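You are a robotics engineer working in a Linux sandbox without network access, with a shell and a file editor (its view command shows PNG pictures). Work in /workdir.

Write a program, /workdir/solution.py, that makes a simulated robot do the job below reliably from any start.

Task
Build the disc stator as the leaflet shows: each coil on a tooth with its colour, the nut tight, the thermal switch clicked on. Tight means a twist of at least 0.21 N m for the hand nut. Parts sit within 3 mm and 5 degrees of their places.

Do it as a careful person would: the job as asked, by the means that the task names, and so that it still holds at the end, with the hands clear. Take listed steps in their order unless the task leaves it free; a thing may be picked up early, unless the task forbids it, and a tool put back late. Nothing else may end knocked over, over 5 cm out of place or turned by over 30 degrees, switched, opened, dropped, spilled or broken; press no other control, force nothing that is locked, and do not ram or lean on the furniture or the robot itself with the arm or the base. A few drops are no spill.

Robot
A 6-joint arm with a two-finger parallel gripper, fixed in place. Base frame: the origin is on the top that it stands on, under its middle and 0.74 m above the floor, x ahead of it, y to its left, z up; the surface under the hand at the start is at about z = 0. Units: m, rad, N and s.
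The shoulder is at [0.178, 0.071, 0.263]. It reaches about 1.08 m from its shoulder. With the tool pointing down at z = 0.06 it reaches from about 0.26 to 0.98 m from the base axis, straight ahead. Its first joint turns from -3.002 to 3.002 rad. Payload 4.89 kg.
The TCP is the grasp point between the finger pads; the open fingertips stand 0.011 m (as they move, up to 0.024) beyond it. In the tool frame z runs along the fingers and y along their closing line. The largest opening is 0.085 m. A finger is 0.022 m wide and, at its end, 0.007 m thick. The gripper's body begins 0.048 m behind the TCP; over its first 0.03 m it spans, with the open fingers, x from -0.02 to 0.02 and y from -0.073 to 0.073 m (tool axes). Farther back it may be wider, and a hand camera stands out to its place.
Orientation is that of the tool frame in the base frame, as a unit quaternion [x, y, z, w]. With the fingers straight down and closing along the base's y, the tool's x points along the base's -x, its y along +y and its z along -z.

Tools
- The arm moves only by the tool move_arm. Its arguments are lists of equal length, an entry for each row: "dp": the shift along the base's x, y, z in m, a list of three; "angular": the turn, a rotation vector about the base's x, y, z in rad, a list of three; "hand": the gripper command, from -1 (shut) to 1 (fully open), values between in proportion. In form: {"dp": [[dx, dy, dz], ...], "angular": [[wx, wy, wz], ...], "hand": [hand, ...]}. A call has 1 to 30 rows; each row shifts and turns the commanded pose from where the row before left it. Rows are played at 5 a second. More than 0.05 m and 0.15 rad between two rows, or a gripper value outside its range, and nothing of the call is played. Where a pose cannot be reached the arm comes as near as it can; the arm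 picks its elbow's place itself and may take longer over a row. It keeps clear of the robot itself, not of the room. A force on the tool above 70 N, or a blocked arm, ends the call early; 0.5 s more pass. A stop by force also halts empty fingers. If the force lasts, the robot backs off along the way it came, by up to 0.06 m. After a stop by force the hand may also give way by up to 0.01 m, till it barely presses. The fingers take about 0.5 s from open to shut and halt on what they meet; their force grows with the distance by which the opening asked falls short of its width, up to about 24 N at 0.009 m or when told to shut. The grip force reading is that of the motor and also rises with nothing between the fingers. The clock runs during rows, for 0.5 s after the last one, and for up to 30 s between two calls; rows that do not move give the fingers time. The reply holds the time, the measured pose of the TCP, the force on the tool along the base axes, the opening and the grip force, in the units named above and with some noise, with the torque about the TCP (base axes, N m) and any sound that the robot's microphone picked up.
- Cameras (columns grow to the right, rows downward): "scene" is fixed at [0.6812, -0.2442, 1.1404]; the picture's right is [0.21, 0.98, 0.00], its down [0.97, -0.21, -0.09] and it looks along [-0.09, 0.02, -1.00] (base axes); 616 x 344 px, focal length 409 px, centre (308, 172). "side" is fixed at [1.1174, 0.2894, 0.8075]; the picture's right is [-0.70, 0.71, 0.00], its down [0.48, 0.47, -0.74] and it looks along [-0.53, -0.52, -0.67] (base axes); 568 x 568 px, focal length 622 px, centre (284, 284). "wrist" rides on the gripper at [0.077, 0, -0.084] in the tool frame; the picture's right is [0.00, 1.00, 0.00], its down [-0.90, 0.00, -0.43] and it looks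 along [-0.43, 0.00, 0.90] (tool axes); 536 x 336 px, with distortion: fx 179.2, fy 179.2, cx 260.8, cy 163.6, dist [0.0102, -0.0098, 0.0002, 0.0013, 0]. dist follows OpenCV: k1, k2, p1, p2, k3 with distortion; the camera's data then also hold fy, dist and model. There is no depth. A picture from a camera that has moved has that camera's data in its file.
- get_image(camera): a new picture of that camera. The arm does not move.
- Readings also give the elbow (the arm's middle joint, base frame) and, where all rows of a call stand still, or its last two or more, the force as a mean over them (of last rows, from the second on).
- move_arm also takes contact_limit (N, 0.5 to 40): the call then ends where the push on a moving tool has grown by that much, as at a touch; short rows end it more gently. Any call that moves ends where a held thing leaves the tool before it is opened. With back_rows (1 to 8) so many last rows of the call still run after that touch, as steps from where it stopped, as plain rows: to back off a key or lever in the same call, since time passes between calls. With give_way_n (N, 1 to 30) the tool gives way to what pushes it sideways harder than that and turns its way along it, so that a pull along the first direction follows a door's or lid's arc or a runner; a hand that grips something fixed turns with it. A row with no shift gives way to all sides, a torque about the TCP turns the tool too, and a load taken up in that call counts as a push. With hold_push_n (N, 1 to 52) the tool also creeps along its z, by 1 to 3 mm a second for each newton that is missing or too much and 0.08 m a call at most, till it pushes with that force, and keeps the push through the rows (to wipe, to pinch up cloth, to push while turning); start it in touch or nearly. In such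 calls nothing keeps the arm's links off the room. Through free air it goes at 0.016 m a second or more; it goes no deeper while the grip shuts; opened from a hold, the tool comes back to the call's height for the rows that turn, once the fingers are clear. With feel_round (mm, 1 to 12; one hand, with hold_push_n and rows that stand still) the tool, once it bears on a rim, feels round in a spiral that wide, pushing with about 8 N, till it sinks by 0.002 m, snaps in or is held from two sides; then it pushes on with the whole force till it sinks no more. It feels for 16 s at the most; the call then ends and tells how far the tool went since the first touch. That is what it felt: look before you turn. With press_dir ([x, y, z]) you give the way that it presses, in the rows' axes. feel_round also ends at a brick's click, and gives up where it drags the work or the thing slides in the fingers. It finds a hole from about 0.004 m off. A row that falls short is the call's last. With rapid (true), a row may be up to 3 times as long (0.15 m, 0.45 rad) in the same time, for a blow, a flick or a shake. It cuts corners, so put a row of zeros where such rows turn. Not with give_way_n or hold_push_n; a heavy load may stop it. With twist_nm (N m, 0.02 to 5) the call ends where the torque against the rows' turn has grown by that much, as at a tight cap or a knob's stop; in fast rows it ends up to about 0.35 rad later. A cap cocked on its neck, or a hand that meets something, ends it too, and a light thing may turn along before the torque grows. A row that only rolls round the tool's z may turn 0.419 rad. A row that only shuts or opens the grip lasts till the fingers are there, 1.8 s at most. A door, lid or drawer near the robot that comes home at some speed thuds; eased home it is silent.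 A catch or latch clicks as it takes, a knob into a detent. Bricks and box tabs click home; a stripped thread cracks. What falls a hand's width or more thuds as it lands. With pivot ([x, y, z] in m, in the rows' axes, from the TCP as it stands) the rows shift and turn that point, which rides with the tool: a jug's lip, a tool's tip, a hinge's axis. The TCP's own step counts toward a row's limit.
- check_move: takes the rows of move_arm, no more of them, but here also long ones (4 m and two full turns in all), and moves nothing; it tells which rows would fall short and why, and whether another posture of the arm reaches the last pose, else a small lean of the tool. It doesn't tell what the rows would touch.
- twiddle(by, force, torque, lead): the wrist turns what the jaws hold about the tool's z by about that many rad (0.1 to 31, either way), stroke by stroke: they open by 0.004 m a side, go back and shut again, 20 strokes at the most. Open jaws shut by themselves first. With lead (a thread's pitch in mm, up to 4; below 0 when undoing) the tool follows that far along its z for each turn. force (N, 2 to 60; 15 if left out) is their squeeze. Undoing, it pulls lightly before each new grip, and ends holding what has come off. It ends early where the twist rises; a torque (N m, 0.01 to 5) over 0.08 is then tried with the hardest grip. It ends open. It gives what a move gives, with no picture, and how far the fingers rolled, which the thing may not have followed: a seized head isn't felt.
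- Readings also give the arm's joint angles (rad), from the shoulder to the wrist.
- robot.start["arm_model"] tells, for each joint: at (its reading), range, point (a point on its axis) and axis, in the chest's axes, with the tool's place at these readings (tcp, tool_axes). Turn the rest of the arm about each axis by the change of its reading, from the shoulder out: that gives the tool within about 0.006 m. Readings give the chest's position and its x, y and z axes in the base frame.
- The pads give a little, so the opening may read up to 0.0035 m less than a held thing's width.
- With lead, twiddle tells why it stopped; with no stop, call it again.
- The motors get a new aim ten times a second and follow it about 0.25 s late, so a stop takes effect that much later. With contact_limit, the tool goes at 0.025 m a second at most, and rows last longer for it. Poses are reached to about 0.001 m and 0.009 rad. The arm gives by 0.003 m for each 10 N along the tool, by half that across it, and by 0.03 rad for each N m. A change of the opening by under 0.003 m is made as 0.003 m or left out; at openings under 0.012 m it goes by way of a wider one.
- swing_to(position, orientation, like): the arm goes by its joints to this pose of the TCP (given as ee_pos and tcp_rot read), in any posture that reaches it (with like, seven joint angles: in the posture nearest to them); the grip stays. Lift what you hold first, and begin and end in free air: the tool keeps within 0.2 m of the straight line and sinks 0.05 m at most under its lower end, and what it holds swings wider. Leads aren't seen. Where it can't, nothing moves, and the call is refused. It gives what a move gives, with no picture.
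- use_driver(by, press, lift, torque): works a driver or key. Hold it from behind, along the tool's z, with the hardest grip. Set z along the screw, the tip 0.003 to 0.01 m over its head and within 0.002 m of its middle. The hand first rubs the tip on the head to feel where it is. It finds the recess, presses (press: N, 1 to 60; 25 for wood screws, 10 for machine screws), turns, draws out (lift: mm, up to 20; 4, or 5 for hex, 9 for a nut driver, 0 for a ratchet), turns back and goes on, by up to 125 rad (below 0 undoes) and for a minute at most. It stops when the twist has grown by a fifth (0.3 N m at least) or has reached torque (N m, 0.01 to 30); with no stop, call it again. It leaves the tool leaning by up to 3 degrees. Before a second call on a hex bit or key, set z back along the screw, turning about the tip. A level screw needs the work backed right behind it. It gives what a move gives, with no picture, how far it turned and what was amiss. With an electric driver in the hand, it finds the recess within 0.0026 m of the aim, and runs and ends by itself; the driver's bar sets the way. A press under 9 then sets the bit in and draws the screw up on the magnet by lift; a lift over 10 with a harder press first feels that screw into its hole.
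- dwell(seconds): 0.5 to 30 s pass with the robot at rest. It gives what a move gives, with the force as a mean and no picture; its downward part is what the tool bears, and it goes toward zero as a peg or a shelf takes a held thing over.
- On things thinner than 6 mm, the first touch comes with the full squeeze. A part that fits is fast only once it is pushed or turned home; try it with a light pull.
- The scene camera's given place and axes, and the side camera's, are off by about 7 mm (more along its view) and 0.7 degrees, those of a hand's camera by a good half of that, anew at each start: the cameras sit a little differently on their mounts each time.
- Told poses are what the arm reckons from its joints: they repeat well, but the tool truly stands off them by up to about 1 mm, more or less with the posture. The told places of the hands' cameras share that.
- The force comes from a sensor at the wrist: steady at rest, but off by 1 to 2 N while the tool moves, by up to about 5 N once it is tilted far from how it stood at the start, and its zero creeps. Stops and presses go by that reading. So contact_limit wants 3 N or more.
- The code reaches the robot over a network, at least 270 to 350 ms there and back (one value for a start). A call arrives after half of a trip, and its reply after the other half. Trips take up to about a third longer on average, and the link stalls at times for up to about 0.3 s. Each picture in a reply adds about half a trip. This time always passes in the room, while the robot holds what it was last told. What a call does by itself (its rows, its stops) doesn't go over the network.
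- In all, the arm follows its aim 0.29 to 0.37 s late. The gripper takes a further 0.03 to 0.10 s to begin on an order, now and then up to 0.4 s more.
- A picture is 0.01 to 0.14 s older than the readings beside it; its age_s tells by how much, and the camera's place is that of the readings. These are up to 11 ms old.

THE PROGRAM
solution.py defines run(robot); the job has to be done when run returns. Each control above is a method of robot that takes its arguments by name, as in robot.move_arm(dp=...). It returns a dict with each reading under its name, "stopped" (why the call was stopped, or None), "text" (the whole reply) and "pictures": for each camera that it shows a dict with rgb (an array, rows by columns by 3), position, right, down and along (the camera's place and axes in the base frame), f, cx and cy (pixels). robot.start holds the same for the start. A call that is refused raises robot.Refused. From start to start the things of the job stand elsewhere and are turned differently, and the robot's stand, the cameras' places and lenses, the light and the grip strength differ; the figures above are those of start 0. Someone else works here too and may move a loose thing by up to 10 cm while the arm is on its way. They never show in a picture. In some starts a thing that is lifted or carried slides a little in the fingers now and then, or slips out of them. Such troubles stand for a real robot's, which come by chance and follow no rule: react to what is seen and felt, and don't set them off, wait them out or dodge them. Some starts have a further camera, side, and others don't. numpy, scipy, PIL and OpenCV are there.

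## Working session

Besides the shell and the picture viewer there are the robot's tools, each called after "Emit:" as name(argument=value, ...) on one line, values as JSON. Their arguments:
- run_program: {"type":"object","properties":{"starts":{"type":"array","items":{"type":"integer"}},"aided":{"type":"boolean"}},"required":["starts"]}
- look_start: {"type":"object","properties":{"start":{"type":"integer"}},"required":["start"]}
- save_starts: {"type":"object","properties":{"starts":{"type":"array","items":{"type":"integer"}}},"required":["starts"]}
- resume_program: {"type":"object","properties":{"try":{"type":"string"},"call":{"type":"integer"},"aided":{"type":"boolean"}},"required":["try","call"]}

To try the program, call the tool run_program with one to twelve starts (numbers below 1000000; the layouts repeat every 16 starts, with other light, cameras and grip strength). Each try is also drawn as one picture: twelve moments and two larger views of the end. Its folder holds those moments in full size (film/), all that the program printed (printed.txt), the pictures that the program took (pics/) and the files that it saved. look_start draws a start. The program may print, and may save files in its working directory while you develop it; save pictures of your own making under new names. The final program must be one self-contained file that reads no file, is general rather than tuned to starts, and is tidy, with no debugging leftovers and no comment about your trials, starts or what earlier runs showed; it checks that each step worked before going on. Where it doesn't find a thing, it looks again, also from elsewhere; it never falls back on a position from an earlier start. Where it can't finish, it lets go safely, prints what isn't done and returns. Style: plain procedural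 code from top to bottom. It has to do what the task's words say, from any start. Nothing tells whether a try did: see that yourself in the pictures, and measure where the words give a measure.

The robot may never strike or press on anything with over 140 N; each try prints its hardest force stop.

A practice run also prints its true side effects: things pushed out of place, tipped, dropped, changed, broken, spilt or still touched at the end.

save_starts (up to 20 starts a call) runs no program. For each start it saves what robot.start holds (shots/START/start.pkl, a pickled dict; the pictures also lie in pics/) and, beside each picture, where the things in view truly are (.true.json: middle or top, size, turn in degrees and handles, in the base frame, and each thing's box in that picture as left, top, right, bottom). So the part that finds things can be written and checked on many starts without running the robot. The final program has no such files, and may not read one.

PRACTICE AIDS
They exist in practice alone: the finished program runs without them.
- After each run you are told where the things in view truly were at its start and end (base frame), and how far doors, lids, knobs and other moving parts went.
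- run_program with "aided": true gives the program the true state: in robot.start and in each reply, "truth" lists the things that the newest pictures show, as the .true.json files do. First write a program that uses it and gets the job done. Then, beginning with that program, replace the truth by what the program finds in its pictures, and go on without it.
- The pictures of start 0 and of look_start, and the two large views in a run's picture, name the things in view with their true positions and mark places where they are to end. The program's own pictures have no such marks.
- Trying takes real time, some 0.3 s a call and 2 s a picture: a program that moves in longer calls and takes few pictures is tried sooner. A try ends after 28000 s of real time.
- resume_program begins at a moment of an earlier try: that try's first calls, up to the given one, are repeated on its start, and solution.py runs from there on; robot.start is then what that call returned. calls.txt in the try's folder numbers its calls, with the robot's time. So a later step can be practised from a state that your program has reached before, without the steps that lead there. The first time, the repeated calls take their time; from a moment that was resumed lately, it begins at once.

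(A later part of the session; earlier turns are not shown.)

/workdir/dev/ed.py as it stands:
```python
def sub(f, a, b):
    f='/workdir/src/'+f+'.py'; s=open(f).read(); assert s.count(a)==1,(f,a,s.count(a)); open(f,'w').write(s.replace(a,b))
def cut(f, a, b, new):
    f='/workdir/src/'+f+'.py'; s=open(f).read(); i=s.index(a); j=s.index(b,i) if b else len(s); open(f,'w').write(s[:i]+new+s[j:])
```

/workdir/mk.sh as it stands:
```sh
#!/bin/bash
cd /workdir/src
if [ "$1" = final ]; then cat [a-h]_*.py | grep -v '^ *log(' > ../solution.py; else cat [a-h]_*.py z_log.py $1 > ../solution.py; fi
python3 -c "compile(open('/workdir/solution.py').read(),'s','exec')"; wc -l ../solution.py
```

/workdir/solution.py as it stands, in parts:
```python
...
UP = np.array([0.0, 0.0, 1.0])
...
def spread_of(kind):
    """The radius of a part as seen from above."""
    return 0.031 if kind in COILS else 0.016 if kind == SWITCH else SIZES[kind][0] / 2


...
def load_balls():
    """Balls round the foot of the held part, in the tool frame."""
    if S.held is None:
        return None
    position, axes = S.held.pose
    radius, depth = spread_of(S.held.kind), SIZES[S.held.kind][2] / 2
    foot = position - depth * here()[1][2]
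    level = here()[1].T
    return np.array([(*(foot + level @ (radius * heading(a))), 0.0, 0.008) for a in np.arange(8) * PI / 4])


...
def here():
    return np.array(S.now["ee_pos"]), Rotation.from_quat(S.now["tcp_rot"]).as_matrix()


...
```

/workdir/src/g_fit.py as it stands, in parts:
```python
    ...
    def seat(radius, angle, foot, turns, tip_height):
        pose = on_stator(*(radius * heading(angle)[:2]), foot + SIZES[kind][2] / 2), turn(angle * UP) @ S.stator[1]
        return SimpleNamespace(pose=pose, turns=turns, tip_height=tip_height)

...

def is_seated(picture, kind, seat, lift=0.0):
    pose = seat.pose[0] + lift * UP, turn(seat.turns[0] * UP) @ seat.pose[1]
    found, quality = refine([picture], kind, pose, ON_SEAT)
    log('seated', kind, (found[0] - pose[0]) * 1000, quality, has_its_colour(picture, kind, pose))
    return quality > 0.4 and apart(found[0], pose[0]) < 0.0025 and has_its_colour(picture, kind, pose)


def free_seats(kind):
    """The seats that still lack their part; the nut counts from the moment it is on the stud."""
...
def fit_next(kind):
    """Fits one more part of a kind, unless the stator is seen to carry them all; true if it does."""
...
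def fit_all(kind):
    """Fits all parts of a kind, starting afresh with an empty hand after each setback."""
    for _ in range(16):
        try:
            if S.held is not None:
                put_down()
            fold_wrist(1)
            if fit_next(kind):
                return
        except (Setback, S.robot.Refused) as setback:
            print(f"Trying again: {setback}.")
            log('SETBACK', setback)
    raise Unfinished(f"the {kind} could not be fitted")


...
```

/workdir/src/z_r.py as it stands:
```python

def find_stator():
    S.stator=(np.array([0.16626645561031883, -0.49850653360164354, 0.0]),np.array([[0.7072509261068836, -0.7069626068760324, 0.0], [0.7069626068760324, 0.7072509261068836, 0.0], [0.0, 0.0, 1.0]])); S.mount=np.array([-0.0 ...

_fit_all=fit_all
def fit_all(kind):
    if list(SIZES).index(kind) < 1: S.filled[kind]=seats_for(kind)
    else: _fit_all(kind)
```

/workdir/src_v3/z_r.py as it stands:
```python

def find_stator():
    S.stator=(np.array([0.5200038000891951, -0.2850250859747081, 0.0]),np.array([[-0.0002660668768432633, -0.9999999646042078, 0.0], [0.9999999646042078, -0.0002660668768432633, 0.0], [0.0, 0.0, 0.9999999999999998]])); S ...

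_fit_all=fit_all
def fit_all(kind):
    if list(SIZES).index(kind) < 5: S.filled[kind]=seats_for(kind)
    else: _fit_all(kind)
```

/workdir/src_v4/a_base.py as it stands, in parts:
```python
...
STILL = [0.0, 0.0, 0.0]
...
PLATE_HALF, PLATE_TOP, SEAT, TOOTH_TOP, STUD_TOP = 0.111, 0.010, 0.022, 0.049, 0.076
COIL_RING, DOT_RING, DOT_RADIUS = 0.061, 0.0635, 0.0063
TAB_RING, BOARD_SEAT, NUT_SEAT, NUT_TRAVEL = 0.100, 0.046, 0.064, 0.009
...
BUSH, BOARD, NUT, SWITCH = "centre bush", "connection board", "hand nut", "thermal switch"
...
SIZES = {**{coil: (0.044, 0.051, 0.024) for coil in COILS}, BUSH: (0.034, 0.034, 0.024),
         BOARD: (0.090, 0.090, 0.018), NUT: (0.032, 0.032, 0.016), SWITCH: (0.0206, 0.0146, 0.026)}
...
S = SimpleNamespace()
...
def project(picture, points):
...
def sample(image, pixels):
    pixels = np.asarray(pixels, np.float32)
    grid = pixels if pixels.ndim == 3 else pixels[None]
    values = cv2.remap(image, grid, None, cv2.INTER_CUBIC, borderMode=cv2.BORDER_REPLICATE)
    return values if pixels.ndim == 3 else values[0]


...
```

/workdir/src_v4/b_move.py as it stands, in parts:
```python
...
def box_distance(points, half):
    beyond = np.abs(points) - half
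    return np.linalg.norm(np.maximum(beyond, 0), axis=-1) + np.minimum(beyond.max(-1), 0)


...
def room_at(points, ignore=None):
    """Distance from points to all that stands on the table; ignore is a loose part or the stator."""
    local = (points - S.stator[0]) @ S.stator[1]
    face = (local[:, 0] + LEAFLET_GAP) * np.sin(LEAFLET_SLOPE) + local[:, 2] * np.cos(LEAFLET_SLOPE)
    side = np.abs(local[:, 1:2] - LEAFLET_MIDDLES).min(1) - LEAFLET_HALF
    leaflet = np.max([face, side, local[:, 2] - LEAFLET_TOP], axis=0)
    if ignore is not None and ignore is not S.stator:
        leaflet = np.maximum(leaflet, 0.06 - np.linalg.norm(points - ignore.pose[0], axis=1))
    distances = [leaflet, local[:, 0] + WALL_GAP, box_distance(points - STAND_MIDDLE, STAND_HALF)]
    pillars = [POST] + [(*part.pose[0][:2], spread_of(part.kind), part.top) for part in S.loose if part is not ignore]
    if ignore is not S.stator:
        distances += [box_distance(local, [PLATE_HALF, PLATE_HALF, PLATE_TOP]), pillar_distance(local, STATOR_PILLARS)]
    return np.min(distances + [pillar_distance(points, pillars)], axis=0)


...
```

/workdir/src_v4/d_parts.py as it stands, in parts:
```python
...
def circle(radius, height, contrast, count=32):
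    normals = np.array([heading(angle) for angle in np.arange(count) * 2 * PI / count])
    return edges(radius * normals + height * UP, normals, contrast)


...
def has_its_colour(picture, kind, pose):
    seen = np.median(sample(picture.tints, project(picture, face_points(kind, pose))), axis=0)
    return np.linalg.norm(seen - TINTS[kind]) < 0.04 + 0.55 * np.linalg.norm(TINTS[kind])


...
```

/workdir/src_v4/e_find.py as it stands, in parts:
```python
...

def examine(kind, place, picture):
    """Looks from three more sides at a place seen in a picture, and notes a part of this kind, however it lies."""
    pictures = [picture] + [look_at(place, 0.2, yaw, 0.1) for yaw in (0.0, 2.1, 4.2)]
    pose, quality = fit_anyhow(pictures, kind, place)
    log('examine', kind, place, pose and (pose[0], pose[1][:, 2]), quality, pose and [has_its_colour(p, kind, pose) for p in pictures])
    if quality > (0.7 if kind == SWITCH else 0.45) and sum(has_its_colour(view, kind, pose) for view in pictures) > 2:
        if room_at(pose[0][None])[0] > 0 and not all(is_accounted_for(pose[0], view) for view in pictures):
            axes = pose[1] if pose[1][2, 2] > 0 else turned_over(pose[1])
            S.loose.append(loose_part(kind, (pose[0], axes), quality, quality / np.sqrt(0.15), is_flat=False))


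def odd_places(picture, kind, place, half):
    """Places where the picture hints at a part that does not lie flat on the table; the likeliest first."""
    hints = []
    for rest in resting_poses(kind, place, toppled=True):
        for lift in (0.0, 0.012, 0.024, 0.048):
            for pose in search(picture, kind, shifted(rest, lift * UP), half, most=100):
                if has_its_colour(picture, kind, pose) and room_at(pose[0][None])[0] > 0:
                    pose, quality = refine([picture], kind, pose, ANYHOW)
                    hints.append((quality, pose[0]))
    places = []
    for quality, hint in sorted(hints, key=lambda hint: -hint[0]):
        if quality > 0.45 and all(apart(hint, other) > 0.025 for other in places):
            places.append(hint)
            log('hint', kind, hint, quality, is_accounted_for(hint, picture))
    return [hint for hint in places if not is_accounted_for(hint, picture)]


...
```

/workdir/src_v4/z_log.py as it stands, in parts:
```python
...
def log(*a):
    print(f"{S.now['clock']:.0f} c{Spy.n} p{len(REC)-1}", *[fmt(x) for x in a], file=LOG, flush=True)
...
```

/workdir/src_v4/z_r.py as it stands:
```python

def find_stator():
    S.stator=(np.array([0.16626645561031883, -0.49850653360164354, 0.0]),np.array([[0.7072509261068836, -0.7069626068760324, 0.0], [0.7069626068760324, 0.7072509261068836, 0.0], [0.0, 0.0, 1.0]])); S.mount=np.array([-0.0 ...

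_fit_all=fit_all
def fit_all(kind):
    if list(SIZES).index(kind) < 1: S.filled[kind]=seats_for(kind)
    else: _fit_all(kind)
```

```bash
cd /workdir/dev; python3 - <<'E'
from ed import *
sub('g_fit','''def is_seated(picture, kind, seat, lift=0.0):
    pose =''','''def is_seated(picture, kind, seat, lift=0.0):
    """Whether the picture shows a part on its seat; the bush is known there as a light disc on the dark core."""
    if kind == BUSH:
        rings = (seat.pose[0] + circle(radius, SIZES[BUSH][2] / 2, STILL)[:, :3] for radius in (0.0135, 0.0205))
        inner, outer = (sample(picture.rgb, project(picture, ring))[:, 1] for ring in rings)
        log('seated', kind, np.percentile(inner / (outer + 1), 20))
        return np.percentile(inner / (outer + 1), 20) > 1.3
    pose =''')
sub('g_fit','return quality > 0.4 and apart','return quality > 0.45 and apart')
sub('g_fit','''            if fit_next(kind):
                return
''','''            if fit_next(kind):
                S.loose = [part for part in S.loose if part.kind != kind]
                return
''')
sub('e_find','''def examine(kind''','''def has_room(kind, place):
    """Whether a part's middle can be at a place at all."""
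    local = (place - S.stator[0]) @ S.stator[1]
    return room_at(place[None])[0] > 0 and box_distance(local, PLATE_BOX) > min(SIZES[kind]) / 2


def examine(kind''')
sub('e_find','if room_at(pose[0][None])[0] > 0 and not all(','if has_room(kind, pose[0]) and not all(')
sub('e_find','if has_its_colour(picture, kind, pose) and room_at(pose[0][None])[0] > 0:','if has_its_colour(picture, kind, pose) and has_room(kind, pose[0]):')
sub('b_move' if 'PLATE_HALF, PLATE_HALF' in open('../src/b_move.py').read() else 'a_base','[PLATE_HALF, PLATE_HALF, PLATE_TOP]','PLATE_BOX')
sub('a_base','COIL_RING, DOT_RING,','PLATE_BOX = (PLATE_HALF, PLATE_HALF, PLATE_TOP)\nCOIL_RING, DOT_RING,')
E
cd ..; diff -r src_v4 src | grep -v '^Only' | head -70; python3 dev/shim.py 050_start127 3; ./mk.sh z_r.py; sed -n 340,345p runs/050_start127/calls.txt
```

```text
diff -r src_v4/a_base.py src/a_base.py
33a34
> PLATE_BOX = (PLATE_HALF, PLATE_HALF, PLATE_TOP)
diff -r src_v4/b_move.py src/b_move.py
48c48
<         distances += [box_distance(local, [PLATE_HALF, PLATE_HALF, PLATE_TOP]), pillar_distance(local, STATOR_PILLARS)]
---
>         distances += [box_distance(local, PLATE_BOX), pillar_distance(local, STATOR_PILLARS)]
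diff -r src_v4/e_find.py src/e_find.py
34a35,40
> def has_room(kind, place):
>     """Whether a part's middle can be at a place at all."""
>     local = (place - S.stator[0]) @ S.stator[1]
>     return room_at(place[None])[0] > 0 and box_distance(local, PLATE_BOX) > min(SIZES[kind]) / 2
> 
> 
41c47
<         if room_at(pose[0][None])[0] > 0 and not all(is_accounted_for(pose[0], view) for view in pictures):
---
>         if has_room(kind, pose[0]) and not all(is_accounted_for(pose[0], view) for view in pictures):
52c58
<                 if has_its_colour(picture, kind, pose) and room_at(pose[0][None])[0] > 0:
---
>                 if has_its_colour(picture, kind, pose) and has_room(kind, pose[0]):
diff -r src_v4/g_fit.py src/g_fit.py
20a21,26
>     """Whether the picture shows a part on its seat; the bush is known there as a light disc on the dark core."""
>     if kind == BUSH:
>         rings = (seat.pose[0] + circle(radius, SIZES[BUSH][2] / 2, STILL)[:, :3] for radius in (0.0135, 0.0205))
>         inner, outer = (sample(picture.rgb, project(picture, ring))[:, 1] for ring in rings)
>         log('seated', kind, np.percentile(inner / (outer + 1), 20))
>         return np.percentile(inner / (outer + 1), 20) > 1.3
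24c30
<     return quality > 0.4 and apart(found[0], pose[0]) < 0.0025 and has_its_colour(picture, kind, pose)
---
>     return quality > 0.45 and apart(found[0], pose[0]) < 0.0025 and has_its_colour(picture, kind, pose)
187a194
>                 S.loose = [part for part in S.loose if part.kind != kind]
1432 ../solution.py
340 631.4 s move_arm
341 632.8 s move_arm
342 633.2 s check_move
343 635.0 s move_arm
344 635.3 s get_image
345 635.9 s check_move
```

Emit:
resume_program(try="050_start127", call=341)

```text
start 127: the program ran to its end; ended at 1098 s after 170 calls; force stops 0; side effects: none; picture: runs/053_start127/film.png
truly, at the start (base frame, m): red coil middle [0.221, -0.279, 0.012], turned -38.0 degrees; yellow coil middle [0.706, -0.287, 0.012], turned -7.0 degrees; blue coil middle [0.756, -0.41, 0.012], turned 135.0 degrees; red coil middle [0.875, -0.43, 0.012], turned -80.0 degrees; yellow coil middle [0.513, -0.046, 0.012], turned -30.0 degrees; blue coil middle [0.297, -0.167, 0.012], turned -34.0 degrees; red coil middle [0.833, -0.213, 0.012], turned -56.0 degrees; yellow coil middle [0.1, -0.341, 0.012], turned 101.0 degrees; blue coil middle [0.168, -0.446, 0.012], turned 161.0 degrees; centre bush middle [0.605, -0.072, 0.012], turned -160.0 degrees; connection board middle [0.326, -0.416, 0.009], turned -104.0 degrees; hand nut middle [0.439, -0.449, 0.008], turned -62.0 degrees; thermal switch middle [0.536, -0.45, 0.008], turned -3.0 degrees; leaflet middle [0.479, -0.602, 0.133], turned -177.0 degrees; new carbon brush middle [-0.003, -0.22, 0.029], turned -180.0 degrees; scrap tray middle [-0.025, -0.335, 0.015], turned -180.0 degrees
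truly, at the end (base frame, m): red coil middle [0.47, -0.346, 0.034], turned -90.0 degrees; yellow coil middle [0.491, -0.228, 0.034], turned 69.0 degrees; blue coil middle [0.431, -0.332, 0.034], turned -130.0 degrees; red coil middle [0.523, -0.254, 0.034], turned 30.0 degrees; yellow coil middle [0.41, -0.296, 0.034], turned -170.0 degrees; blue coil middle [0.53, -0.295, 0.034], turned -10.0 degrees; red coil middle [0.417, -0.254, 0.034], turned 150.0 degrees; yellow coil middle [0.509, -0.332, 0.034], turned -50.0 degrees; blue coil middle [0.449, -0.228, 0.034], turned 110.0 degrees; centre bush middle [0.47, -0.285, 0.034], turned -70.0 degrees; connection board middle [0.47, -0.285, 0.055], turned -105.0 degrees; hand nut middle [0.47, -0.285, 0.072], turned -85.0 degrees; thermal switch middle [0.47, -0.185, 0.035], turned -180.0 degrees; leaflet middle [0.479, -0.602, 0.133], turned -177.0 degrees
The stator is built.
```

```bash
cd /workdir; rm -rf src_v5; cp -r src src_v5; ./mk.sh final; awk 'length>120{print FILENAME": "FNR": "length}' solution.py; grep -n -i -E '\blog\(|pickle|open\(|truth|start[0-9 ]|trial|debug|TODO' solution.py; python3 -m pyflakes solution.py 2>&1 | head; python3 - <<'E'
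import ast,re
src=open('/workdir/solution.py').read(); t=ast.parse(src)
names=[]
for n in t.body:
    if isinstance(n,(ast.FunctionDef,ast.ClassDef)): names.append(n.name)
    elif isinstance(n,ast.Assign):
        for x in ast.walk(n.targets[0]):
            if isinstance(x,ast.Name): names.append(x.id)
print('unused',[n for n in names if len(re.findall(r'\b'+n+r'\b',src))<2])
for f in t.body:
    if isinstance(f,ast.FunctionDef):
        st={x.id for x in ast.walk(f) if isinstance(x,ast.Name) and isinstance(x.ctx,ast.Store)}|{a.arg for a in f.args.args}
        ld={x.id for x in ast.walk(f) if isinstance(x,ast.Name) and isinstance(x.ctx,ast.Load)}
        u=st-ld-{'_'}
        if u: print(f.name,u)
E
```

```text
1373 ../solution.py
217:    logs = np.log(np.maximum(rgb, 0) + 4)
367:    start = here()
python3.13: No module named pyflakes
unused ['run']
load_balls {'axes'}
```

```bash
cd /workdir/dev; python3 - <<'E'
from ed import *
sub('b_move','''    position, axes = S.held.pose
    radius, depth = spread_of(S.held.kind), SIZES[S.held.kind][2] / 2
    foot = position - depth * here()[1][2]
    level = here()[1].T
''','''    radius, depth = spread_of(S.held.kind), SIZES[S.held.kind][2] / 2
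    level = here()[1].T
    foot = S.held.pose[0] - depth * level @ UP
''')
E
cd ..; ./mk.sh final; grep -n -A9 '^def load_balls' solution.py; md5sum solution.py
```

```text
1372 ../solution.py
290:def load_balls():
291-    """Balls round the foot of the held part, in the tool frame."""
292-    if S.held is None:
293-        return None
294-    radius, depth = spread_of(S.held.kind), SIZES[S.held.kind][2] / 2
295-    level = here()[1].T
296-    foot = S.held.pose[0] - depth * level @ UP
297-    return np.array([(*(foot + level @ (radius * heading(a))), 0.0, 0.008) for a in np.arange(8) * PI / 4])
298-
299-
f55994991836f5b17e3d4a5faee832ac  solution.py
```

Emit:
run_program(starts=[136,137,138,139,140,141,142,143,144,145,146,147], aided=false)

```text
start 136: the program ran to its end; ended at 872 s after 429 calls; force stops 0; side effects: none; picture: runs/054_start136/film.png
truly, at the start (base frame, m): red coil middle [0.57, -0.06, 0.012], turned -131.0 degrees; yellow coil middle [0.538, -0.433, 0.012], turned -1.0 degrees; blue coil middle [0.779, -0.129, 0.012], turned 147.0 degrees; red coil middle [0.635, -0.428, 0.012], turned 89.0 degrees; yellow coil middle [0.93, -0.312, 0.012], turned -30.0 degrees; blue coil middle [0.176, -0.492, 0.012], turned 147.0 degrees; red coil middle [0.829, -0.32, 0.012], turned 123.0 degrees; yellow coil middle [0.283, -0.054, 0.012], turned -16.0 degrees; blue coil middle [0.323, -0.386, 0.012], turned -8.0 degrees; centre bush middle [0.835, -0.515, 0.012], turned -111.0 degrees; connection board middle [0.361, -0.175, 0.009], turned 74.0 degrees; hand nut middle [0.151, -0.405, 0.008], turned 133.0 degrees; thermal switch middle [0.838, -0.126, 0.008], turned -5.0 degrees
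truly, at the end (base frame, m): red coil middle [0.52, -0.346, 0.034], turned -90.0 degrees; yellow coil middle [0.46, -0.296, 0.034], turned -170.0 degrees; blue coil middle [0.58, -0.295, 0.034], turned -10.0 degrees; red coil middle [0.573, -0.254, 0.034], turned 30.0 degrees; yellow coil middle [0.56, -0.331, 0.034], turned -50.0 degrees; blue coil middle [0.5, -0.227, 0.034], turned 110.0 degrees; red coil middle [0.467, -0.254, 0.034], turned 150.0 degrees; yellow coil middle [0.541, -0.228, 0.034], turned 70.0 degrees; blue coil middle [0.481, -0.332, 0.034], turned -130.0 degrees; centre bush middle [0.52, -0.285, 0.034], turned -41.0 degrees; connection board middle [0.52, -0.285, 0.055], turned 74.0 degrees; hand nut middle [0.52, -0.285, 0.072], turned 161.0 degrees; thermal switch middle [0.52, -0.185, 0.035], turned -179.0 degrees; leaflet middle [0.519, -0.596, 0.133], turned -178.0 degrees
Trying again: the fingers did not close on the centre bush.
The stator is built.

start 137: the program ran to its end; ended at 1056 s after 513 calls; force stops 0; side effects: none; picture: runs/054_start137/film.png
truly, at the start (base frame, m): red coil middle [0.238, -0.229, 0.012], turned 167.0 degrees; yellow coil middle [0.705, -0.366, 0.012], turned -34.0 degrees; blue coil middle [0.921, -0.257, 0.012], turned 149.0 degrees; red coil middle [0.686, -0.158, 0.012], turned -23.0 degrees; yellow coil middle [0.78, -0.155, 0.012], turned 106.0 degrees; blue coil middle [0.496, -0.423, 0.012], turned -17.0 degrees; red coil middle [0.522, -0.111, 0.012], turned 40.0 degrees; yellow coil middle [0.413, -0.076, 0.012], turned 141.0 degrees; blue coil middle [0.17, -0.498, 0.012], turned -179.0 degrees; centre bush middle [0.622, -0.422, 0.012], turned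 -76.0 degrees; connection board middle [0.3, -0.327, 0.009], turned 89.0 degrees; hand nut middle [0.394, -0.415, 0.008], turned -84.0 degrees; thermal switch middle [0.793, -0.243, 0.008], turned 20.0 degrees; leaflet middle [0.489, -0.585, 0.133], turned 179.0 degrees; scrap tray middle [0.025, -0.335, 0.015], turned -180.0 degrees
truly, at the end (base frame, m): red coil middle [0.467, -0.255, 0.034], turned 151.0 degrees; yellow coil middle [0.541, -0.228, 0.034], turned 70.0 degrees; blue coil middle [0.48, -0.332, 0.034], turned -131.0 degrees; red coil middle [0.519, -0.346, 0.034], turned -90.0 degrees; yellow coil middle [0.558, -0.332, 0.034], turned -50.0 degrees; blue coil middle [0.58, -0.295, 0.034], turned -10.0 degrees; red coil middle [0.573, -0.254, 0.034], turned 30.0 degrees; yellow coil middle [0.46, -0.296, 0.034], turned -170.0 degrees; blue coil middle [0.499, -0.228, 0.034], turned 110.0 degrees; centre bush middle [0.52, -0.285, 0.034], turned 15.0 degrees; connection board middle [0.52, -0.285, 0.055], turned 89.0 degrees; hand nut middle [0.52, -0.285, 0.072], turned -35.0 degrees; thermal switch middle [0.52, -0.185, 0.035], turned 180.0 degrees; leaflet middle [0.489, -0.585, 0.133], turned 179.0 degrees
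Trying again: the fingers did not close on the blue coil.
Trying again: the hand nut slipped out of the fingers.
Trying again: the hand nut slipped out of the fingers.
The stator is built.

start 138: the program ran to its end; ended at 942 s after 441 calls; force stops 0; side effects: none; picture: runs/054_start138/film.png
truly, at the start (base frame, m): red coil middle [0.481, -0.436, 0.012], turned 172.0 degrees; yellow coil middle [0.748, -0.139, 0.012], turned 89.0 degrees; blue coil middle [0.949, -0.39, 0.012], turned 142.0 degrees; red coil middle [0.93, -0.063, 0.012], turned -161.0 degrees; yellow coil middle [0.934, -0.213, 0.012], turned -122.0 degrees; blue coil middle [0.492, -0.147, 0.012], turned 13.0 degrees; red coil middle [0.567, -0.454, 0.012], turned 32.0 degrees; yellow coil middle [0.593, -0.116, 0.012], turned 1.0 degrees; blue coil middle [0.295, -0.271, 0.012], turned -121.0 degrees; centre bush middle [0.775, -0.29, 0.012], turned -116.0 degrees; connection board middle [0.254, -0.492, 0.009], turned 15.0 degrees; hand nut middle [0.301, -0.168, 0.008], turned 115.0 degrees; thermal switch middle [0.735, -0.052, 0.008], turned -177.0 degrees
truly, at the end (base frame, m): red coil middle [0.57, -0.346, 0.034], turned -91.0 degrees; yellow coil middle [0.609, -0.332, 0.034], turned -50.0 degrees; blue coil middle [0.63, -0.296, 0.034], turned -10.0 degrees; red coil middle [0.517, -0.255, 0.034], turned 150.0 degrees; yellow coil middle [0.51, -0.296, 0.034], turned -170.0 degrees; blue coil middle [0.549, -0.227, 0.034], turned 109.0 degrees; red coil middle [0.623, -0.255, 0.034], turned 30.0 degrees; yellow coil middle [0.59, -0.228, 0.034], turned 70.0 degrees; blue coil middle [0.53, -0.332, 0.034], turned -130.0 degrees; centre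 bush middle [0.57, -0.285, 0.034], turned -72.0 degrees; connection board middle [0.57, -0.285, 0.055], turned 150.0 degrees; hand nut middle [0.57, -0.285, 0.072], turned 142.0 degrees; thermal switch middle [0.57, -0.185, 0.035], turned 180.0 degrees; leaflet middle [0.584, -0.608, 0.133], turned 178.0 degrees
The stator is built.

start 139: the program ran to its end; ended at 1178 s after 519 calls; force stops 0; side effects: none; picture: runs/054_start139/film.png
truly, at the start (base frame, m): red coil middle [0.414, -0.416, 0.012], turned 177.0 degrees; yellow coil middle [0.602, -0.422, 0.012], turned 83.0 degrees; blue coil middle [0.642, -0.229, 0.012], turned 47.0 degrees; red coil middle [0.732, -0.108, 0.012], turned 153.0 degrees; yellow coil middle [0.462, -0.088, 0.012], turned -158.0 degrees; blue coil middle [0.259, -0.148, 0.012], turned 111.0 degrees; red coil middle [0.884, -0.456, 0.012], turned 169.0 degrees; yellow coil middle [0.31, -0.235, 0.012], turned 81.0 degrees; blue coil middle [0.126, -0.426, 0.012], turned -70.0 degrees; centre bush middle [0.704, -0.309, 0.012], turned -11.0 degrees; connection board middle [0.158, -0.263, 0.009], turned -70.0 degrees; hand nut middle [0.205, -0.455, 0.008], turned -68.0 degrees; thermal switch middle [0.711, -0.445, 0.008], turned -38.0 degrees; leaflet middle [0.466, -0.591, 0.133], turned -178.0 degrees; scrap tray middle [-0.025, -0.335, 0.015], turned -180.0 degrees; new carbon brush middle [-0.003, -0.22, 0.029], turned -180.0 degrees
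truly, at the end (base frame, m): red coil middle [0.523, -0.254, 0.034], turned 30.0 degrees; yellow coil middle [0.491, -0.227, 0.034], turned 70.0 degrees; blue coil middle [0.53, -0.295, 0.034], turned -10.0 degrees; red coil middle [0.469, -0.346, 0.034], turned -90.0 degrees; yellow coil middle [0.509, -0.331, 0.034], turned -50.0 degrees; blue coil middle [0.431, -0.332, 0.034], turned -130.0 degrees; red coil middle [0.417, -0.255, 0.034], turned 150.0 degrees; yellow coil middle [0.41, -0.296, 0.034], turned -170.0 degrees; blue coil middle [0.449, -0.228, 0.034], turned 110.0 degrees; centre bush middle [0.47, -0.285, 0.034], turned -101.0 degrees; connection board middle [0.47, -0.285, 0.055], turned -25.0 degrees; hand nut middle [0.47, -0.285, 0.072], turned -40.0 degrees; thermal switch middle [0.47, -0.185, 0.035], turned 179.0 degrees; leaflet middle [0.466, -0.591, 0.133], turned -178.0 degrees
The stator is built.

start 140: the program ran to its end; ended at 960 s after 449 calls; force stops 0; side effects: none; picture: runs/054_start140/film.png
truly, at the start (base frame, m): red coil middle [0.451, -0.428, 0.012], turned -143.0 degrees; yellow coil middle [0.691, -0.25, 0.012], turned 148.0 degrees; blue coil middle [0.844, -0.449, 0.012], turned -57.0 degrees; red coil middle [0.602, -0.111, 0.012], turned 25.0 degrees; yellow coil middle [0.955, -0.233, 0.012], turned -137.0 degrees; blue coil middle [0.408, -0.106, 0.012], turned 31.0 degrees; red coil middle [0.707, -0.397, 0.012], turned 3.0 degrees; yellow coil middle [0.209, -0.34, 0.012], turned 114.0 degrees; blue coil middle [0.318, -0.286, 0.012], turned 131.0 degrees; centre bush middle [0.788, -0.208, 0.012], turned 49.0 degrees; connection board middle [0.352, -0.409, 0.009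], turned 83.0 degrees; hand nut middle [0.254, -0.415, 0.008], turned -27.0 degrees; thermal switch middle [0.79, -0.3, 0.008], turned 27.0 degrees
truly, at the end (base frame, m): red coil middle [0.52, -0.346, 0.034], turned -90.0 degrees; yellow coil middle [0.541, -0.228, 0.034], turned 68.0 degrees; blue coil middle [0.481, -0.332, 0.034], turned -130.0 degrees; red coil middle [0.573, -0.255, 0.034], turned 30.0 degrees; yellow coil middle [0.56, -0.331, 0.034], turned -50.0 degrees; blue coil middle [0.499, -0.228, 0.034], turned 110.0 degrees; red coil middle [0.467, -0.255, 0.034], turned 150.0 degrees; yellow coil middle [0.46, -0.296, 0.034], turned -171.0 degrees; blue coil middle [0.579, -0.296, 0.034], turned -10.0 degrees; centre bush middle [0.52, -0.285, 0.034], turned 4.0 degrees; connection board middle [0.52, -0.285, 0.055], turned 128.0 degrees; hand nut middle [0.52, -0.285, 0.072], turned -45.0 degrees; thermal switch middle [0.52, -0.185, 0.035], turned 180.0 degrees; leaflet middle [0.592, -0.598, 0.133], turned 179.0 degrees
Trying again: the hand nut slipped out of the fingers.
Trying again: the hand nut slipped out of the fingers.
The stator is built.

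start 141: the program ran to its end; ended at 1355 s after 616 calls; force stops 1, the hardest at 102 N; side effects: none; picture: runs/054_start141/film.png
truly, at the start (base frame, m): red coil middle [0.124, -0.308, 0.012], turned 60.0 degrees; yellow coil middle [0.422, -0.719, 0.012], turned -26.0 degrees; blue coil middle [0.389, -0.85, 0.012], turned 157.0 degrees; red coil middle [0.336, -0.553, 0.012], turned 146.0 degrees; yellow coil middle [0.281, -0.648, 0.012], turned 26.0 degrees; blue coil middle [0.297, -0.388, 0.012], turned 155.0 degrees; red coil middle [0.228, -0.89, 0.012], turned -51.0 degrees; yellow coil middle [0.03, -0.422, 0.012], turned -35.0 degrees; blue coil middle [-0.114, -0.332, 0.012], turned 153.0 degrees; centre bush middle [0.263, -0.818, 0.012], turned -115.0 degrees; connection board middle [-0.111, -0.509, 0.009], turned 144.0 degrees; hand nut middle [-0.201, -0.397, 0.008], turned -165.0 degrees; thermal switch middle [0.089, -0.71, 0.008], turned -31.0 degrees; leaflet middle [-0.118, -0.738, 0.133], turned 136.0 degrees
truly, at the end (base frame, m): red coil middle [0.088, -0.577, 0.034], turned -135.0 degrees; yellow coil middle [0.081, -0.499, 0.034], turned 145.0 degrees; blue coil middle [0.157, -0.479, 0.034], turned 65.0 degrees; red coil middle [0.19, -0.55, 0.034], turned -15.0 degrees; yellow coil middle [0.186, -0.508, 0.034], turned 25.0 degrees; blue coil middle [0.07, -0.539, 0.034], turned -175.0 degrees; red coil middle [0.115, -0.475, 0.034], turned 105.0 degrees; yellow coil middle [0.126, -0.595, 0.034], turned -95.0 degrees; blue coil middle [0.166, -0.584, 0.034], turned -55.0 degrees; centre bush middle [0.131, -0.534, 0.034], turned 20.0 degrees; connection board middle [0.131, -0.533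, 0.055], turned 98.0 degrees; hand nut middle [0.131, -0.534, 0.072], turned 108.0 degrees; thermal switch middle [0.202, -0.463, 0.035], turned 135.0 degrees; leaflet middle [-0.118, -0.738, 0.133], turned 136.0 degrees
Trying again: the red coil slipped out of the fingers.
Trying again: the red coil slipped out of the fingers.
Trying again: the arm stopped on its way: stopped in row 3: the force on the tool passed its limit at 102 N (the readings are from after the stop); the commanded pose is now the measured one.
The stator is built.

start 142: the program ran to its end; ended at 905 s after 428 calls; force stops 0; side effects: none; picture: runs/054_start142/film.png
truly, at the start (base frame, m): red coil middle [0.335, -0.165, 0.012], turned 24.0 degrees; yellow coil middle [0.838, -0.048, 0.012], turned -174.0 degrees; blue coil middle [1.005, -0.193, 0.012], turned 48.0 degrees; red coil middle [0.859, -0.376, 0.012], turned -172.0 degrees; yellow coil middle [1.029, -0.272, 0.012], turned -90.0 degrees; blue coil middle [0.32, -0.392, 0.012], turned -89.0 degrees; red coil middle [0.871, -0.254, 0.012], turned -143.0 degrees; yellow coil middle [0.595, -0.045, 0.012], turned 13.0 degrees; blue coil middle [0.357, -0.266, 0.012], turned 123.0 degrees; centre bush middle [0.909, -0.106, 0.012], turned 88.0 degrees; connection board middle [0.501, -0.267, 0.009], turned 137.0 degrees; hand nut middle [0.543, -0.382, 0.008], turned 19.0 degrees; thermal switch middle [0.911, -0.176, 0.008], turned 94.0 degrees; leaflet middle [0.05, -0.539, 0.133], turned -180.0 degrees; scrap tray middle [0.175, -0.285, 0.015], turned -180.0 degrees; new carbon brush middle [0.197, -0.17, 0.029], turned -180.0 degrees
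truly, at the end (base frame, m): red coil middle [0.617, -0.205, 0.034], turned 150.0 degrees; yellow coil middle [0.71, -0.281, 0.034], turned -50.0 degrees; blue coil middle [0.65, -0.177, 0.034], turned 110.0 degrees; red coil middle [0.723, -0.204, 0.034], turned 30.0 degrees; yellow coil middle [0.691, -0.177, 0.034], turned 71.0 degrees; blue coil middle [0.73, -0.246, 0.034], turned -9.0 degrees; red coil middle [0.671, -0.295, 0.034], turned -90.0 degrees; yellow coil middle [0.61, -0.246, 0.034], turned -170.0 degrees; blue coil middle [0.631, -0.282, 0.034], turned -130.0 degrees; centre bush middle [0.671, -0.235, 0.034], turned -47.0 degrees; connection board middle [0.67, -0.235, 0.055], turned 137.0 degrees; hand nut middle [0.67, -0.235, 0.072], turned -1.0 degrees; thermal switch middle [0.67, -0.135, 0.035], turned 179.0 degrees; leaflet middle [0.694, -0.541, 0.133], turned 177.0 degrees
The stator is built.

start 143: the program ran to its end; ended at 1010 s after 476 calls; force stops 0; side effects: none; picture: runs/054_start143/film.png
truly, at the start (base frame, m): red coil middle [0.221, -0.279, 0.012], turned -38.0 degrees; yellow coil middle [0.706, -0.287, 0.012], turned -7.0 degrees; blue coil middle [0.756, -0.41, 0.012], turned 135.0 degrees; red coil middle [0.875, -0.43, 0.012], turned -80.0 degrees; yellow coil middle [0.513, -0.046, 0.012], turned -30.0 degrees; blue coil middle [0.297, -0.167, 0.012], turned -34.0 degrees; red coil middle [0.833, -0.213, 0.012], turned -56.0 degrees; yellow coil middle [0.1, -0.341, 0.012], turned 101.0 degrees; blue coil middle [0.168, -0.446, 0.012], turned 161.0 degrees; centre bush middle [0.605, -0.072, 0.012], turned -160.0 degrees; connection board middle [0.326, -0.416, 0.009],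 turned -104.0 degrees; hand nut middle [0.439, -0.449, 0.008], turned -62.0 degrees; thermal switch middle [0.536, -0.45, 0.008], turned -3.0 degrees; leaflet middle [0.479, -0.602, 0.133], turned -177.0 degrees
truly, at the end (base frame, m): red coil middle [0.47, -0.346, 0.034], turned -90.0 degrees; yellow coil middle [0.491, -0.228, 0.034], turned 70.0 degrees; blue coil middle [0.431, -0.332, 0.034], turned -130.0 degrees; red coil middle [0.523, -0.254, 0.034], turned 29.0 degrees; yellow coil middle [0.41, -0.296, 0.034], turned -170.0 degrees; blue coil middle [0.53, -0.295, 0.034], turned -10.0 degrees; red coil middle [0.417, -0.255, 0.034], turned 149.0 degrees; yellow coil middle [0.509, -0.332, 0.034], turned -50.0 degrees; blue coil middle [0.449, -0.228, 0.034], turned 110.0 degrees; centre bush middle [0.47, -0.285, 0.034], turned -71.0 degrees; connection board middle [0.47, -0.285, 0.055], turned -105.0 degrees; hand nut middle [0.47, -0.285, 0.072], turned -33.0 degrees; thermal switch middle [0.47, -0.185, 0.035], turned 180.0 degrees; leaflet middle [0.479, -0.602, 0.133], turned -177.0 degrees
The stator is built.

start 144: the program ran to its end; ended at 1032 s after 466 calls; force stops 0; side effects: none; picture: runs/054_start144/film.png
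truly, at the start (base frame, m): red coil middle [0.401, -0.39, 0.012], turned 166.0 degrees; yellow coil middle [0.771, -0.341, 0.012], turned -168.0 degrees; blue coil middle [0.887, -0.393, 0.012], turned -116.0 degrees; red coil middle [0.628, -0.085, 0.012], turned 12.0 degrees; yellow coil middle [0.753, -0.058, 0.012], turned 89.0 degrees; blue coil middle [0.252, -0.207, 0.012], turned -111.0 degrees; red coil middle [0.849, -0.226, 0.012], turned -36.0 degrees; yellow coil middle [0.515, -0.026, 0.012], turned 21.0 degrees; blue coil middle [0.296, -0.386, 0.012], turned -3.0 degrees; centre bush middle [0.667, -0.296, 0.012], turned 52.0 degrees; connection board middle [0.165, -0.376, 0.009], turned 15.0 degrees; hand nut middle [0.297, -0.123, 0.008], turned -142.0 degrees; thermal switch middle [0.756, -0.273, 0.008], turned -2.0 degrees; leaflet middle [0.484, -0.557, 0.133], turned -179.0 degrees
truly, at the end (base frame, m): red coil middle [0.418, -0.204, 0.034], turned 150.0 degrees; yellow coil middle [0.51, -0.282, 0.034], turned -50.0 degrees; blue coil middle [0.431, -0.282, 0.034], turned -130.0 degrees; red coil middle [0.522, -0.204, 0.034], turned 30.0 degrees; yellow coil middle [0.49, -0.178, 0.034], turned 70.0 degrees; blue coil middle [0.45, -0.178, 0.034], turned 110.0 degrees; red coil middle [0.47, -0.296, 0.034], turned -90.0 degrees; yellow coil middle [0.41, -0.246, 0.034], turned -170.0 degrees; blue coil middle [0.53, -0.246, 0.034], turned -10.0 degrees; centre bush middle [0.47, -0.235, 0.034], turned 6.0 degrees; connection board middle [0.47, -0.235, 0.055], turned 104.0 degrees; hand nut middle [0.47, -0.235, 0.072], turned 159.0 degrees; thermal switch middle [0.47, -0.135, 0.035], turned 180.0 degrees; leaflet middle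 [0.484, -0.557, 0.133], turned -179.0 degrees
Trying again: the fingers did not close on the red coil.
The stator is built.

start 145: the program ran to its end; ended at 852 s after 405 calls; force stops 0; side effects: none; picture: runs/054_start145/film.png
truly, at the start (base frame, m): red coil middle [0.355, -0.378, 0.012], turned -86.0 degrees; yellow coil middle [0.679, -0.384, 0.012], turned -119.0 degrees; blue coil middle [0.844, -0.336, 0.012], turned 136.0 degrees; red coil middle [0.708, -0.247, 0.012], turned -163.0 degrees; yellow coil middle [0.758, -0.086, 0.012], turned -92.0 degrees; blue coil middle [0.464, -0.043, 0.012], turned 111.0 degrees; red coil middle [0.966, -0.169, 0.012], turned 43.0 degrees; yellow coil middle [0.237, -0.345, 0.012], turned 141.0 degrees; blue coil middle [0.274, -0.223, 0.012], turned 145.0 degrees; centre bush middle [0.762, -0.33, 0.012], turned -105.0 degrees; connection board middle [0.347, -0.114, 0.009], turned -110.0 degrees; hand nut middle [0.158, -0.255, 0.008], turned 4.0 degrees; thermal switch middle [0.831, -0.238, 0.008], turned 147.0 degrees
truly, at the end (base frame, m): red coil middle [0.52, -0.296, 0.034], turned -90.0 degrees; yellow coil middle [0.46, -0.246, 0.034], turned -170.0 degrees; blue coil middle [0.58, -0.246, 0.034], turned -10.0 degrees; red coil middle [0.573, -0.205, 0.034], turned 30.0 degrees; yellow coil middle [0.56, -0.282, 0.034], turned -50.0 degrees; blue coil middle [0.499, -0.178, 0.034], turned 110.0 degrees; red coil middle [0.468, -0.204, 0.034], turned 150.0 degrees; yellow coil middle [0.541, -0.178, 0.034], turned 70.0 degrees; blue coil middle [0.481, -0.282, 0.034], turned -130.0 degrees; centre bush middle [0.52, -0.235, 0.034], turned -60.0 degrees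; connection board middle [0.52, -0.235, 0.055], turned -110.0 degrees; hand nut middle [0.52, -0.235, 0.072], turned 23.0 degrees; thermal switch middle [0.52, -0.135, 0.035], turned -180.0 degrees; leaflet middle [0.529, -0.546, 0.133], turned -177.0 degrees
Trying again: the red coil slipped out of the fingers.
The stator is built.

start 146: the program ran to its end; ended at 1152 s after 533 calls; force stops 0; side effects: none; picture: runs/054_start146/film.png
truly, at the start (base frame, m): red coil middle [0.184, -0.254, 0.012], turned 9.0 degrees; yellow coil middle [0.946, -0.461, 0.012], turned -7.0 degrees; blue coil middle [0.805, -0.288, 0.012], turned 50.0 degrees; red coil middle [0.584, -0.11, 0.012], turned 30.0 degrees; yellow coil middle [0.764, -0.184, 0.012], turned 22.0 degrees; blue coil middle [0.475, -0.063, 0.012], turned -130.0 degrees; red coil middle [0.842, -0.399, 0.012], turned -120.0 degrees; yellow coil middle [0.187, -0.446, 0.012], turned -109.0 degrees; blue coil middle [0.242, -0.165, 0.012], turned -6.0 degrees; centre bush middle [0.894, -0.267, 0.012], turned -65.0 degrees; connection board middle [0.339, -0.362, 0.009], turned -115.0 degrees; hand nut middle [0.234, -0.356, 0.008], turned -94.0 degrees; thermal switch middle [0.761, -0.401, 0.008], turned 16.0 degrees; scrap tray middle [0.025, -0.335, 0.015], turned -180.0 degrees; leaflet middle [-0.1, -0.589, 0.133], turned -180.0 degrees
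truly, at the end (base frame, m): red coil middle [0.467, -0.255, 0.034], turned 150.0 degrees; yellow coil middle [0.559, -0.332, 0.034], turned -50.0 degrees; blue coil middle [0.58, -0.296, 0.034], turned -10.0 degrees; red coil middle [0.52, -0.346, 0.034], turned -90.0 degrees; yellow coil middle [0.46, -0.296, 0.034], turned -171.0 degrees; blue coil middle [0.48, -0.332, 0.034], turned -130.0 degrees; red coil middle [0.573, -0.255, 0.034], turned 30.0 degrees; yellow coil middle [0.541, -0.228, 0.034], turned 70.0 degrees; blue coil middle [0.499, -0.228, 0.034], turned 110.0 degrees; centre bush middle [0.52, -0.285, 0.034], turned -155.0 degrees; connection board middle [0.52, -0.285, 0.055], turned -72.0 degrees; hand nut middle [0.52, -0.285, 0.072], turned -113.0 degrees; thermal switch middle [0.52, -0.185, 0.035], turned -180.0 degrees; leaflet middle [0.58, -0.599, 0.133], turned -176.0 degrees
Trying again: the fingers did not close on the red coil.
Trying again: the red coil slipped out of the fingers.
Trying again: the yellow coil slipped out of the fingers.
The stator is built.

start 147: the program ran to its end; ended at 1066 s after 509 calls; force stops 0; side effects: none; picture: runs/054_start147/film.png
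truly, at the start (base frame, m): red coil middle [0.629, -0.411, 0.012], turned 104.0 degrees; yellow coil middle [0.842, -0.3, 0.012], turned 98.0 degrees; blue coil middle [0.717, -0.338, 0.012], turned 29.0 degrees; red coil middle [0.919, -0.431, 0.012], turned -147.0 degrees; yellow coil middle [0.735, -0.023, 0.012], turned 87.0 degrees; blue coil middle [0.167, -0.442, 0.012], turned 41.0 degrees; red coil middle [0.723, -0.159, 0.012], turned 50.0 degrees; yellow coil middle [0.327, -0.253, 0.012], turned -92.0 degrees; blue coil middle [0.342, -0.147, 0.012], turned -147.0 degrees; centre bush middle [0.988, -0.294, 0.012], turned 74.0 degrees; connection board middle [0.318, -0.395, 0.009], turned -169.0 degrees; hand nut middle [0.447, -0.427, 0.008], turned -129.0 degrees; thermal switch middle [0.723, -0.268, 0.008], turned 160.0 degrees; leaflet middle [0.585, -0.575, 0.133], turned 176.0 degrees
truly, at the end (base frame, m): red coil middle [0.521, -0.346, 0.034], turned -90.0 degrees; yellow coil middle [0.56, -0.331, 0.034], turned -50.0 degrees; blue coil middle [0.481, -0.331, 0.034], turned -130.0 degrees; red coil middle [0.467, -0.255, 0.034], turned 150.0 degrees; yellow coil middle [0.46, -0.295, 0.034], turned -170.0 degrees; blue coil middle [0.58, -0.296, 0.034], turned -10.0 degrees; red coil middle [0.573, -0.255, 0.034], turned 30.0 degrees; yellow coil middle [0.541, -0.228, 0.034], turned 70.0 degrees; blue coil middle [0.499, -0.228, 0.034], turned 111.0 degrees; centre bush middle [0.52, -0.285, 0.034], turned 29.0 degrees; connection board middle [0.52, -0.285, 0.055], turned -124.0 degrees; hand nut middle [0.52, -0.285, 0.072], turned 91.0 degrees; thermal switch middle [0.52, -0.185, 0.035], turned -180.0 degrees; leaflet middle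 [0.585, -0.576, 0.133], turned 176.0 degrees
Trying again: the fingers did not close on the red coil.
Trying again: the red coil slipped out of the fingers.
Trying again: the blue coil slipped out of the fingers.
Trying again: the hand nut slipped out of the fingers.
Trying again: the hand nut slipped out of the fingers.
The stator is built.
```

```bash
cd /workdir; ls runs/054_start141 runs/054_start141/film; ls runs/054_start141/pics | wc -l; ls runs/054_start141/pics | head -4; grep -n -i -E 'stop|force' runs/054_start141/calls.txt | head; cat runs/054_start141/printed.txt; ./mk.sh
```

```text
runs/054_start141:
calls.txt
film
film.png
pics
printed.txt
solution.py

runs/054_start141/film:
00_0s.png
01_36s.png
02_84s.png
03_150s.png
04_226s.png
05_318s.png
06_442s.png
07_607s.png
08_797s.png
09_980s.png
10_1195s.png
11_1355s.png
244
000_scene.json
000_scene.png
000_side.json
000_side.png
Trying again: the red coil slipped out of the fingers.
Trying again: the red coil slipped out of the fingers.
Trying again: the arm stopped on its way: stopped in row 3: the force on the tool passed its limit at 102 N (the readings are from after the stop); the commanded pose is now the measured one.
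The stator is built.
1423 ../solution.py
```

View /workdir/runs/054_start141/film.png

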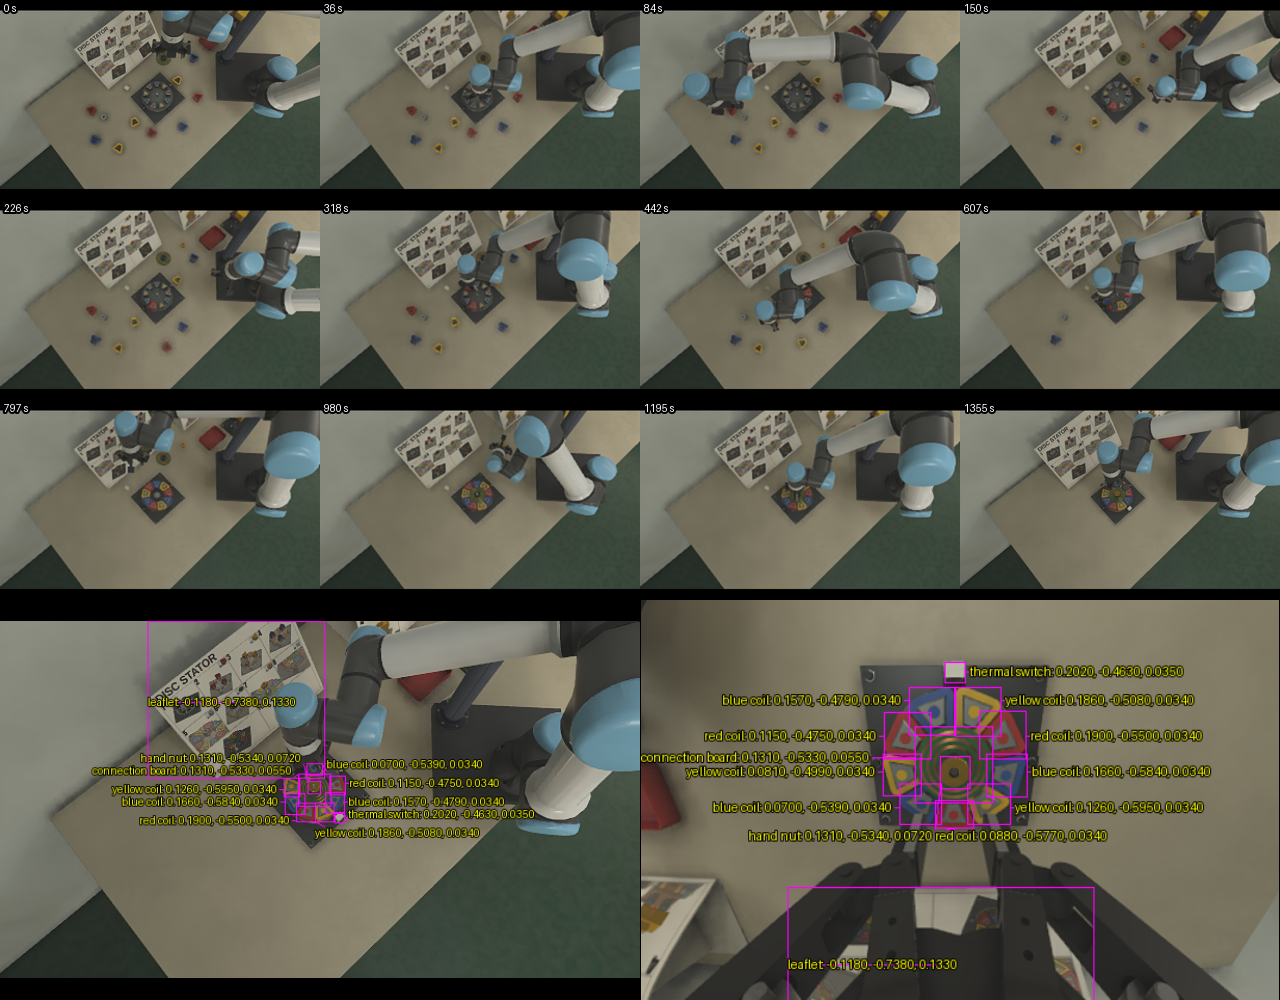

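Emit:
run_program(starts=[141], aided=false)

```text
start 141: the program ran to its end; ended at 1249 s after 588 calls; force stops 0; side effects: none; picture: runs/055_start141/film.png
truly, at the start (base frame, m): red coil middle [0.124, -0.308, 0.012], turned 60.0 degrees; yellow coil middle [0.422, -0.719, 0.012], turned -26.0 degrees; blue coil middle [0.389, -0.85, 0.012], turned 157.0 degrees; red coil middle [0.336, -0.553, 0.012], turned 146.0 degrees; yellow coil middle [0.281, -0.648, 0.012], turned 26.0 degrees; blue coil middle [0.297, -0.388, 0.012], turned 155.0 degrees; red coil middle [0.228, -0.89, 0.012], turned -51.0 degrees; yellow coil middle [0.03, -0.422, 0.012], turned -35.0 degrees; blue coil middle [-0.114, -0.332, 0.012], turned 153.0 degrees; centre bush middle [0.263, -0.818, 0.012], turned -115.0 degrees; connection board middle [-0.111, -0.509, 0.009], turned 144.0 degrees; hand nut middle [-0.201, -0.397, 0.008], turned -165.0 degrees; thermal switch middle [0.089, -0.71, 0.008], turned -31.0 degrees; leaflet middle [-0.118, -0.738, 0.133], turned 136.0 degrees
truly, at the end (base frame, m): red coil middle [0.088, -0.576, 0.034], turned -135.0 degrees; yellow coil middle [0.081, -0.499, 0.034], turned 146.0 degrees; blue coil middle [0.156, -0.479, 0.034], turned 65.0 degrees; red coil middle [0.19, -0.55, 0.034], turned -15.0 degrees; yellow coil middle [0.187, -0.508, 0.034], turned 25.0 degrees; blue coil middle [0.071, -0.539, 0.034], turned -175.0 degrees; red coil middle [0.115, -0.475, 0.034], turned 105.0 degrees; yellow coil middle [0.126, -0.595, 0.034], turned -95.0 degrees; blue coil middle [0.166, -0.584, 0.034], turned -55.0 degrees; centre bush middle [0.13, -0.534, 0.034], turned 21.0 degrees; connection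 board middle [0.131, -0.534, 0.055], turned 98.0 degrees; hand nut middle [0.131, -0.534, 0.072], turned 107.0 degrees; thermal switch middle [0.202, -0.463, 0.035], turned 135.0 degrees; leaflet middle [-0.118, -0.738, 0.133], turned 136.0 degrees
Trying again: the fingers did not close on the red coil.
The stator is built.
```

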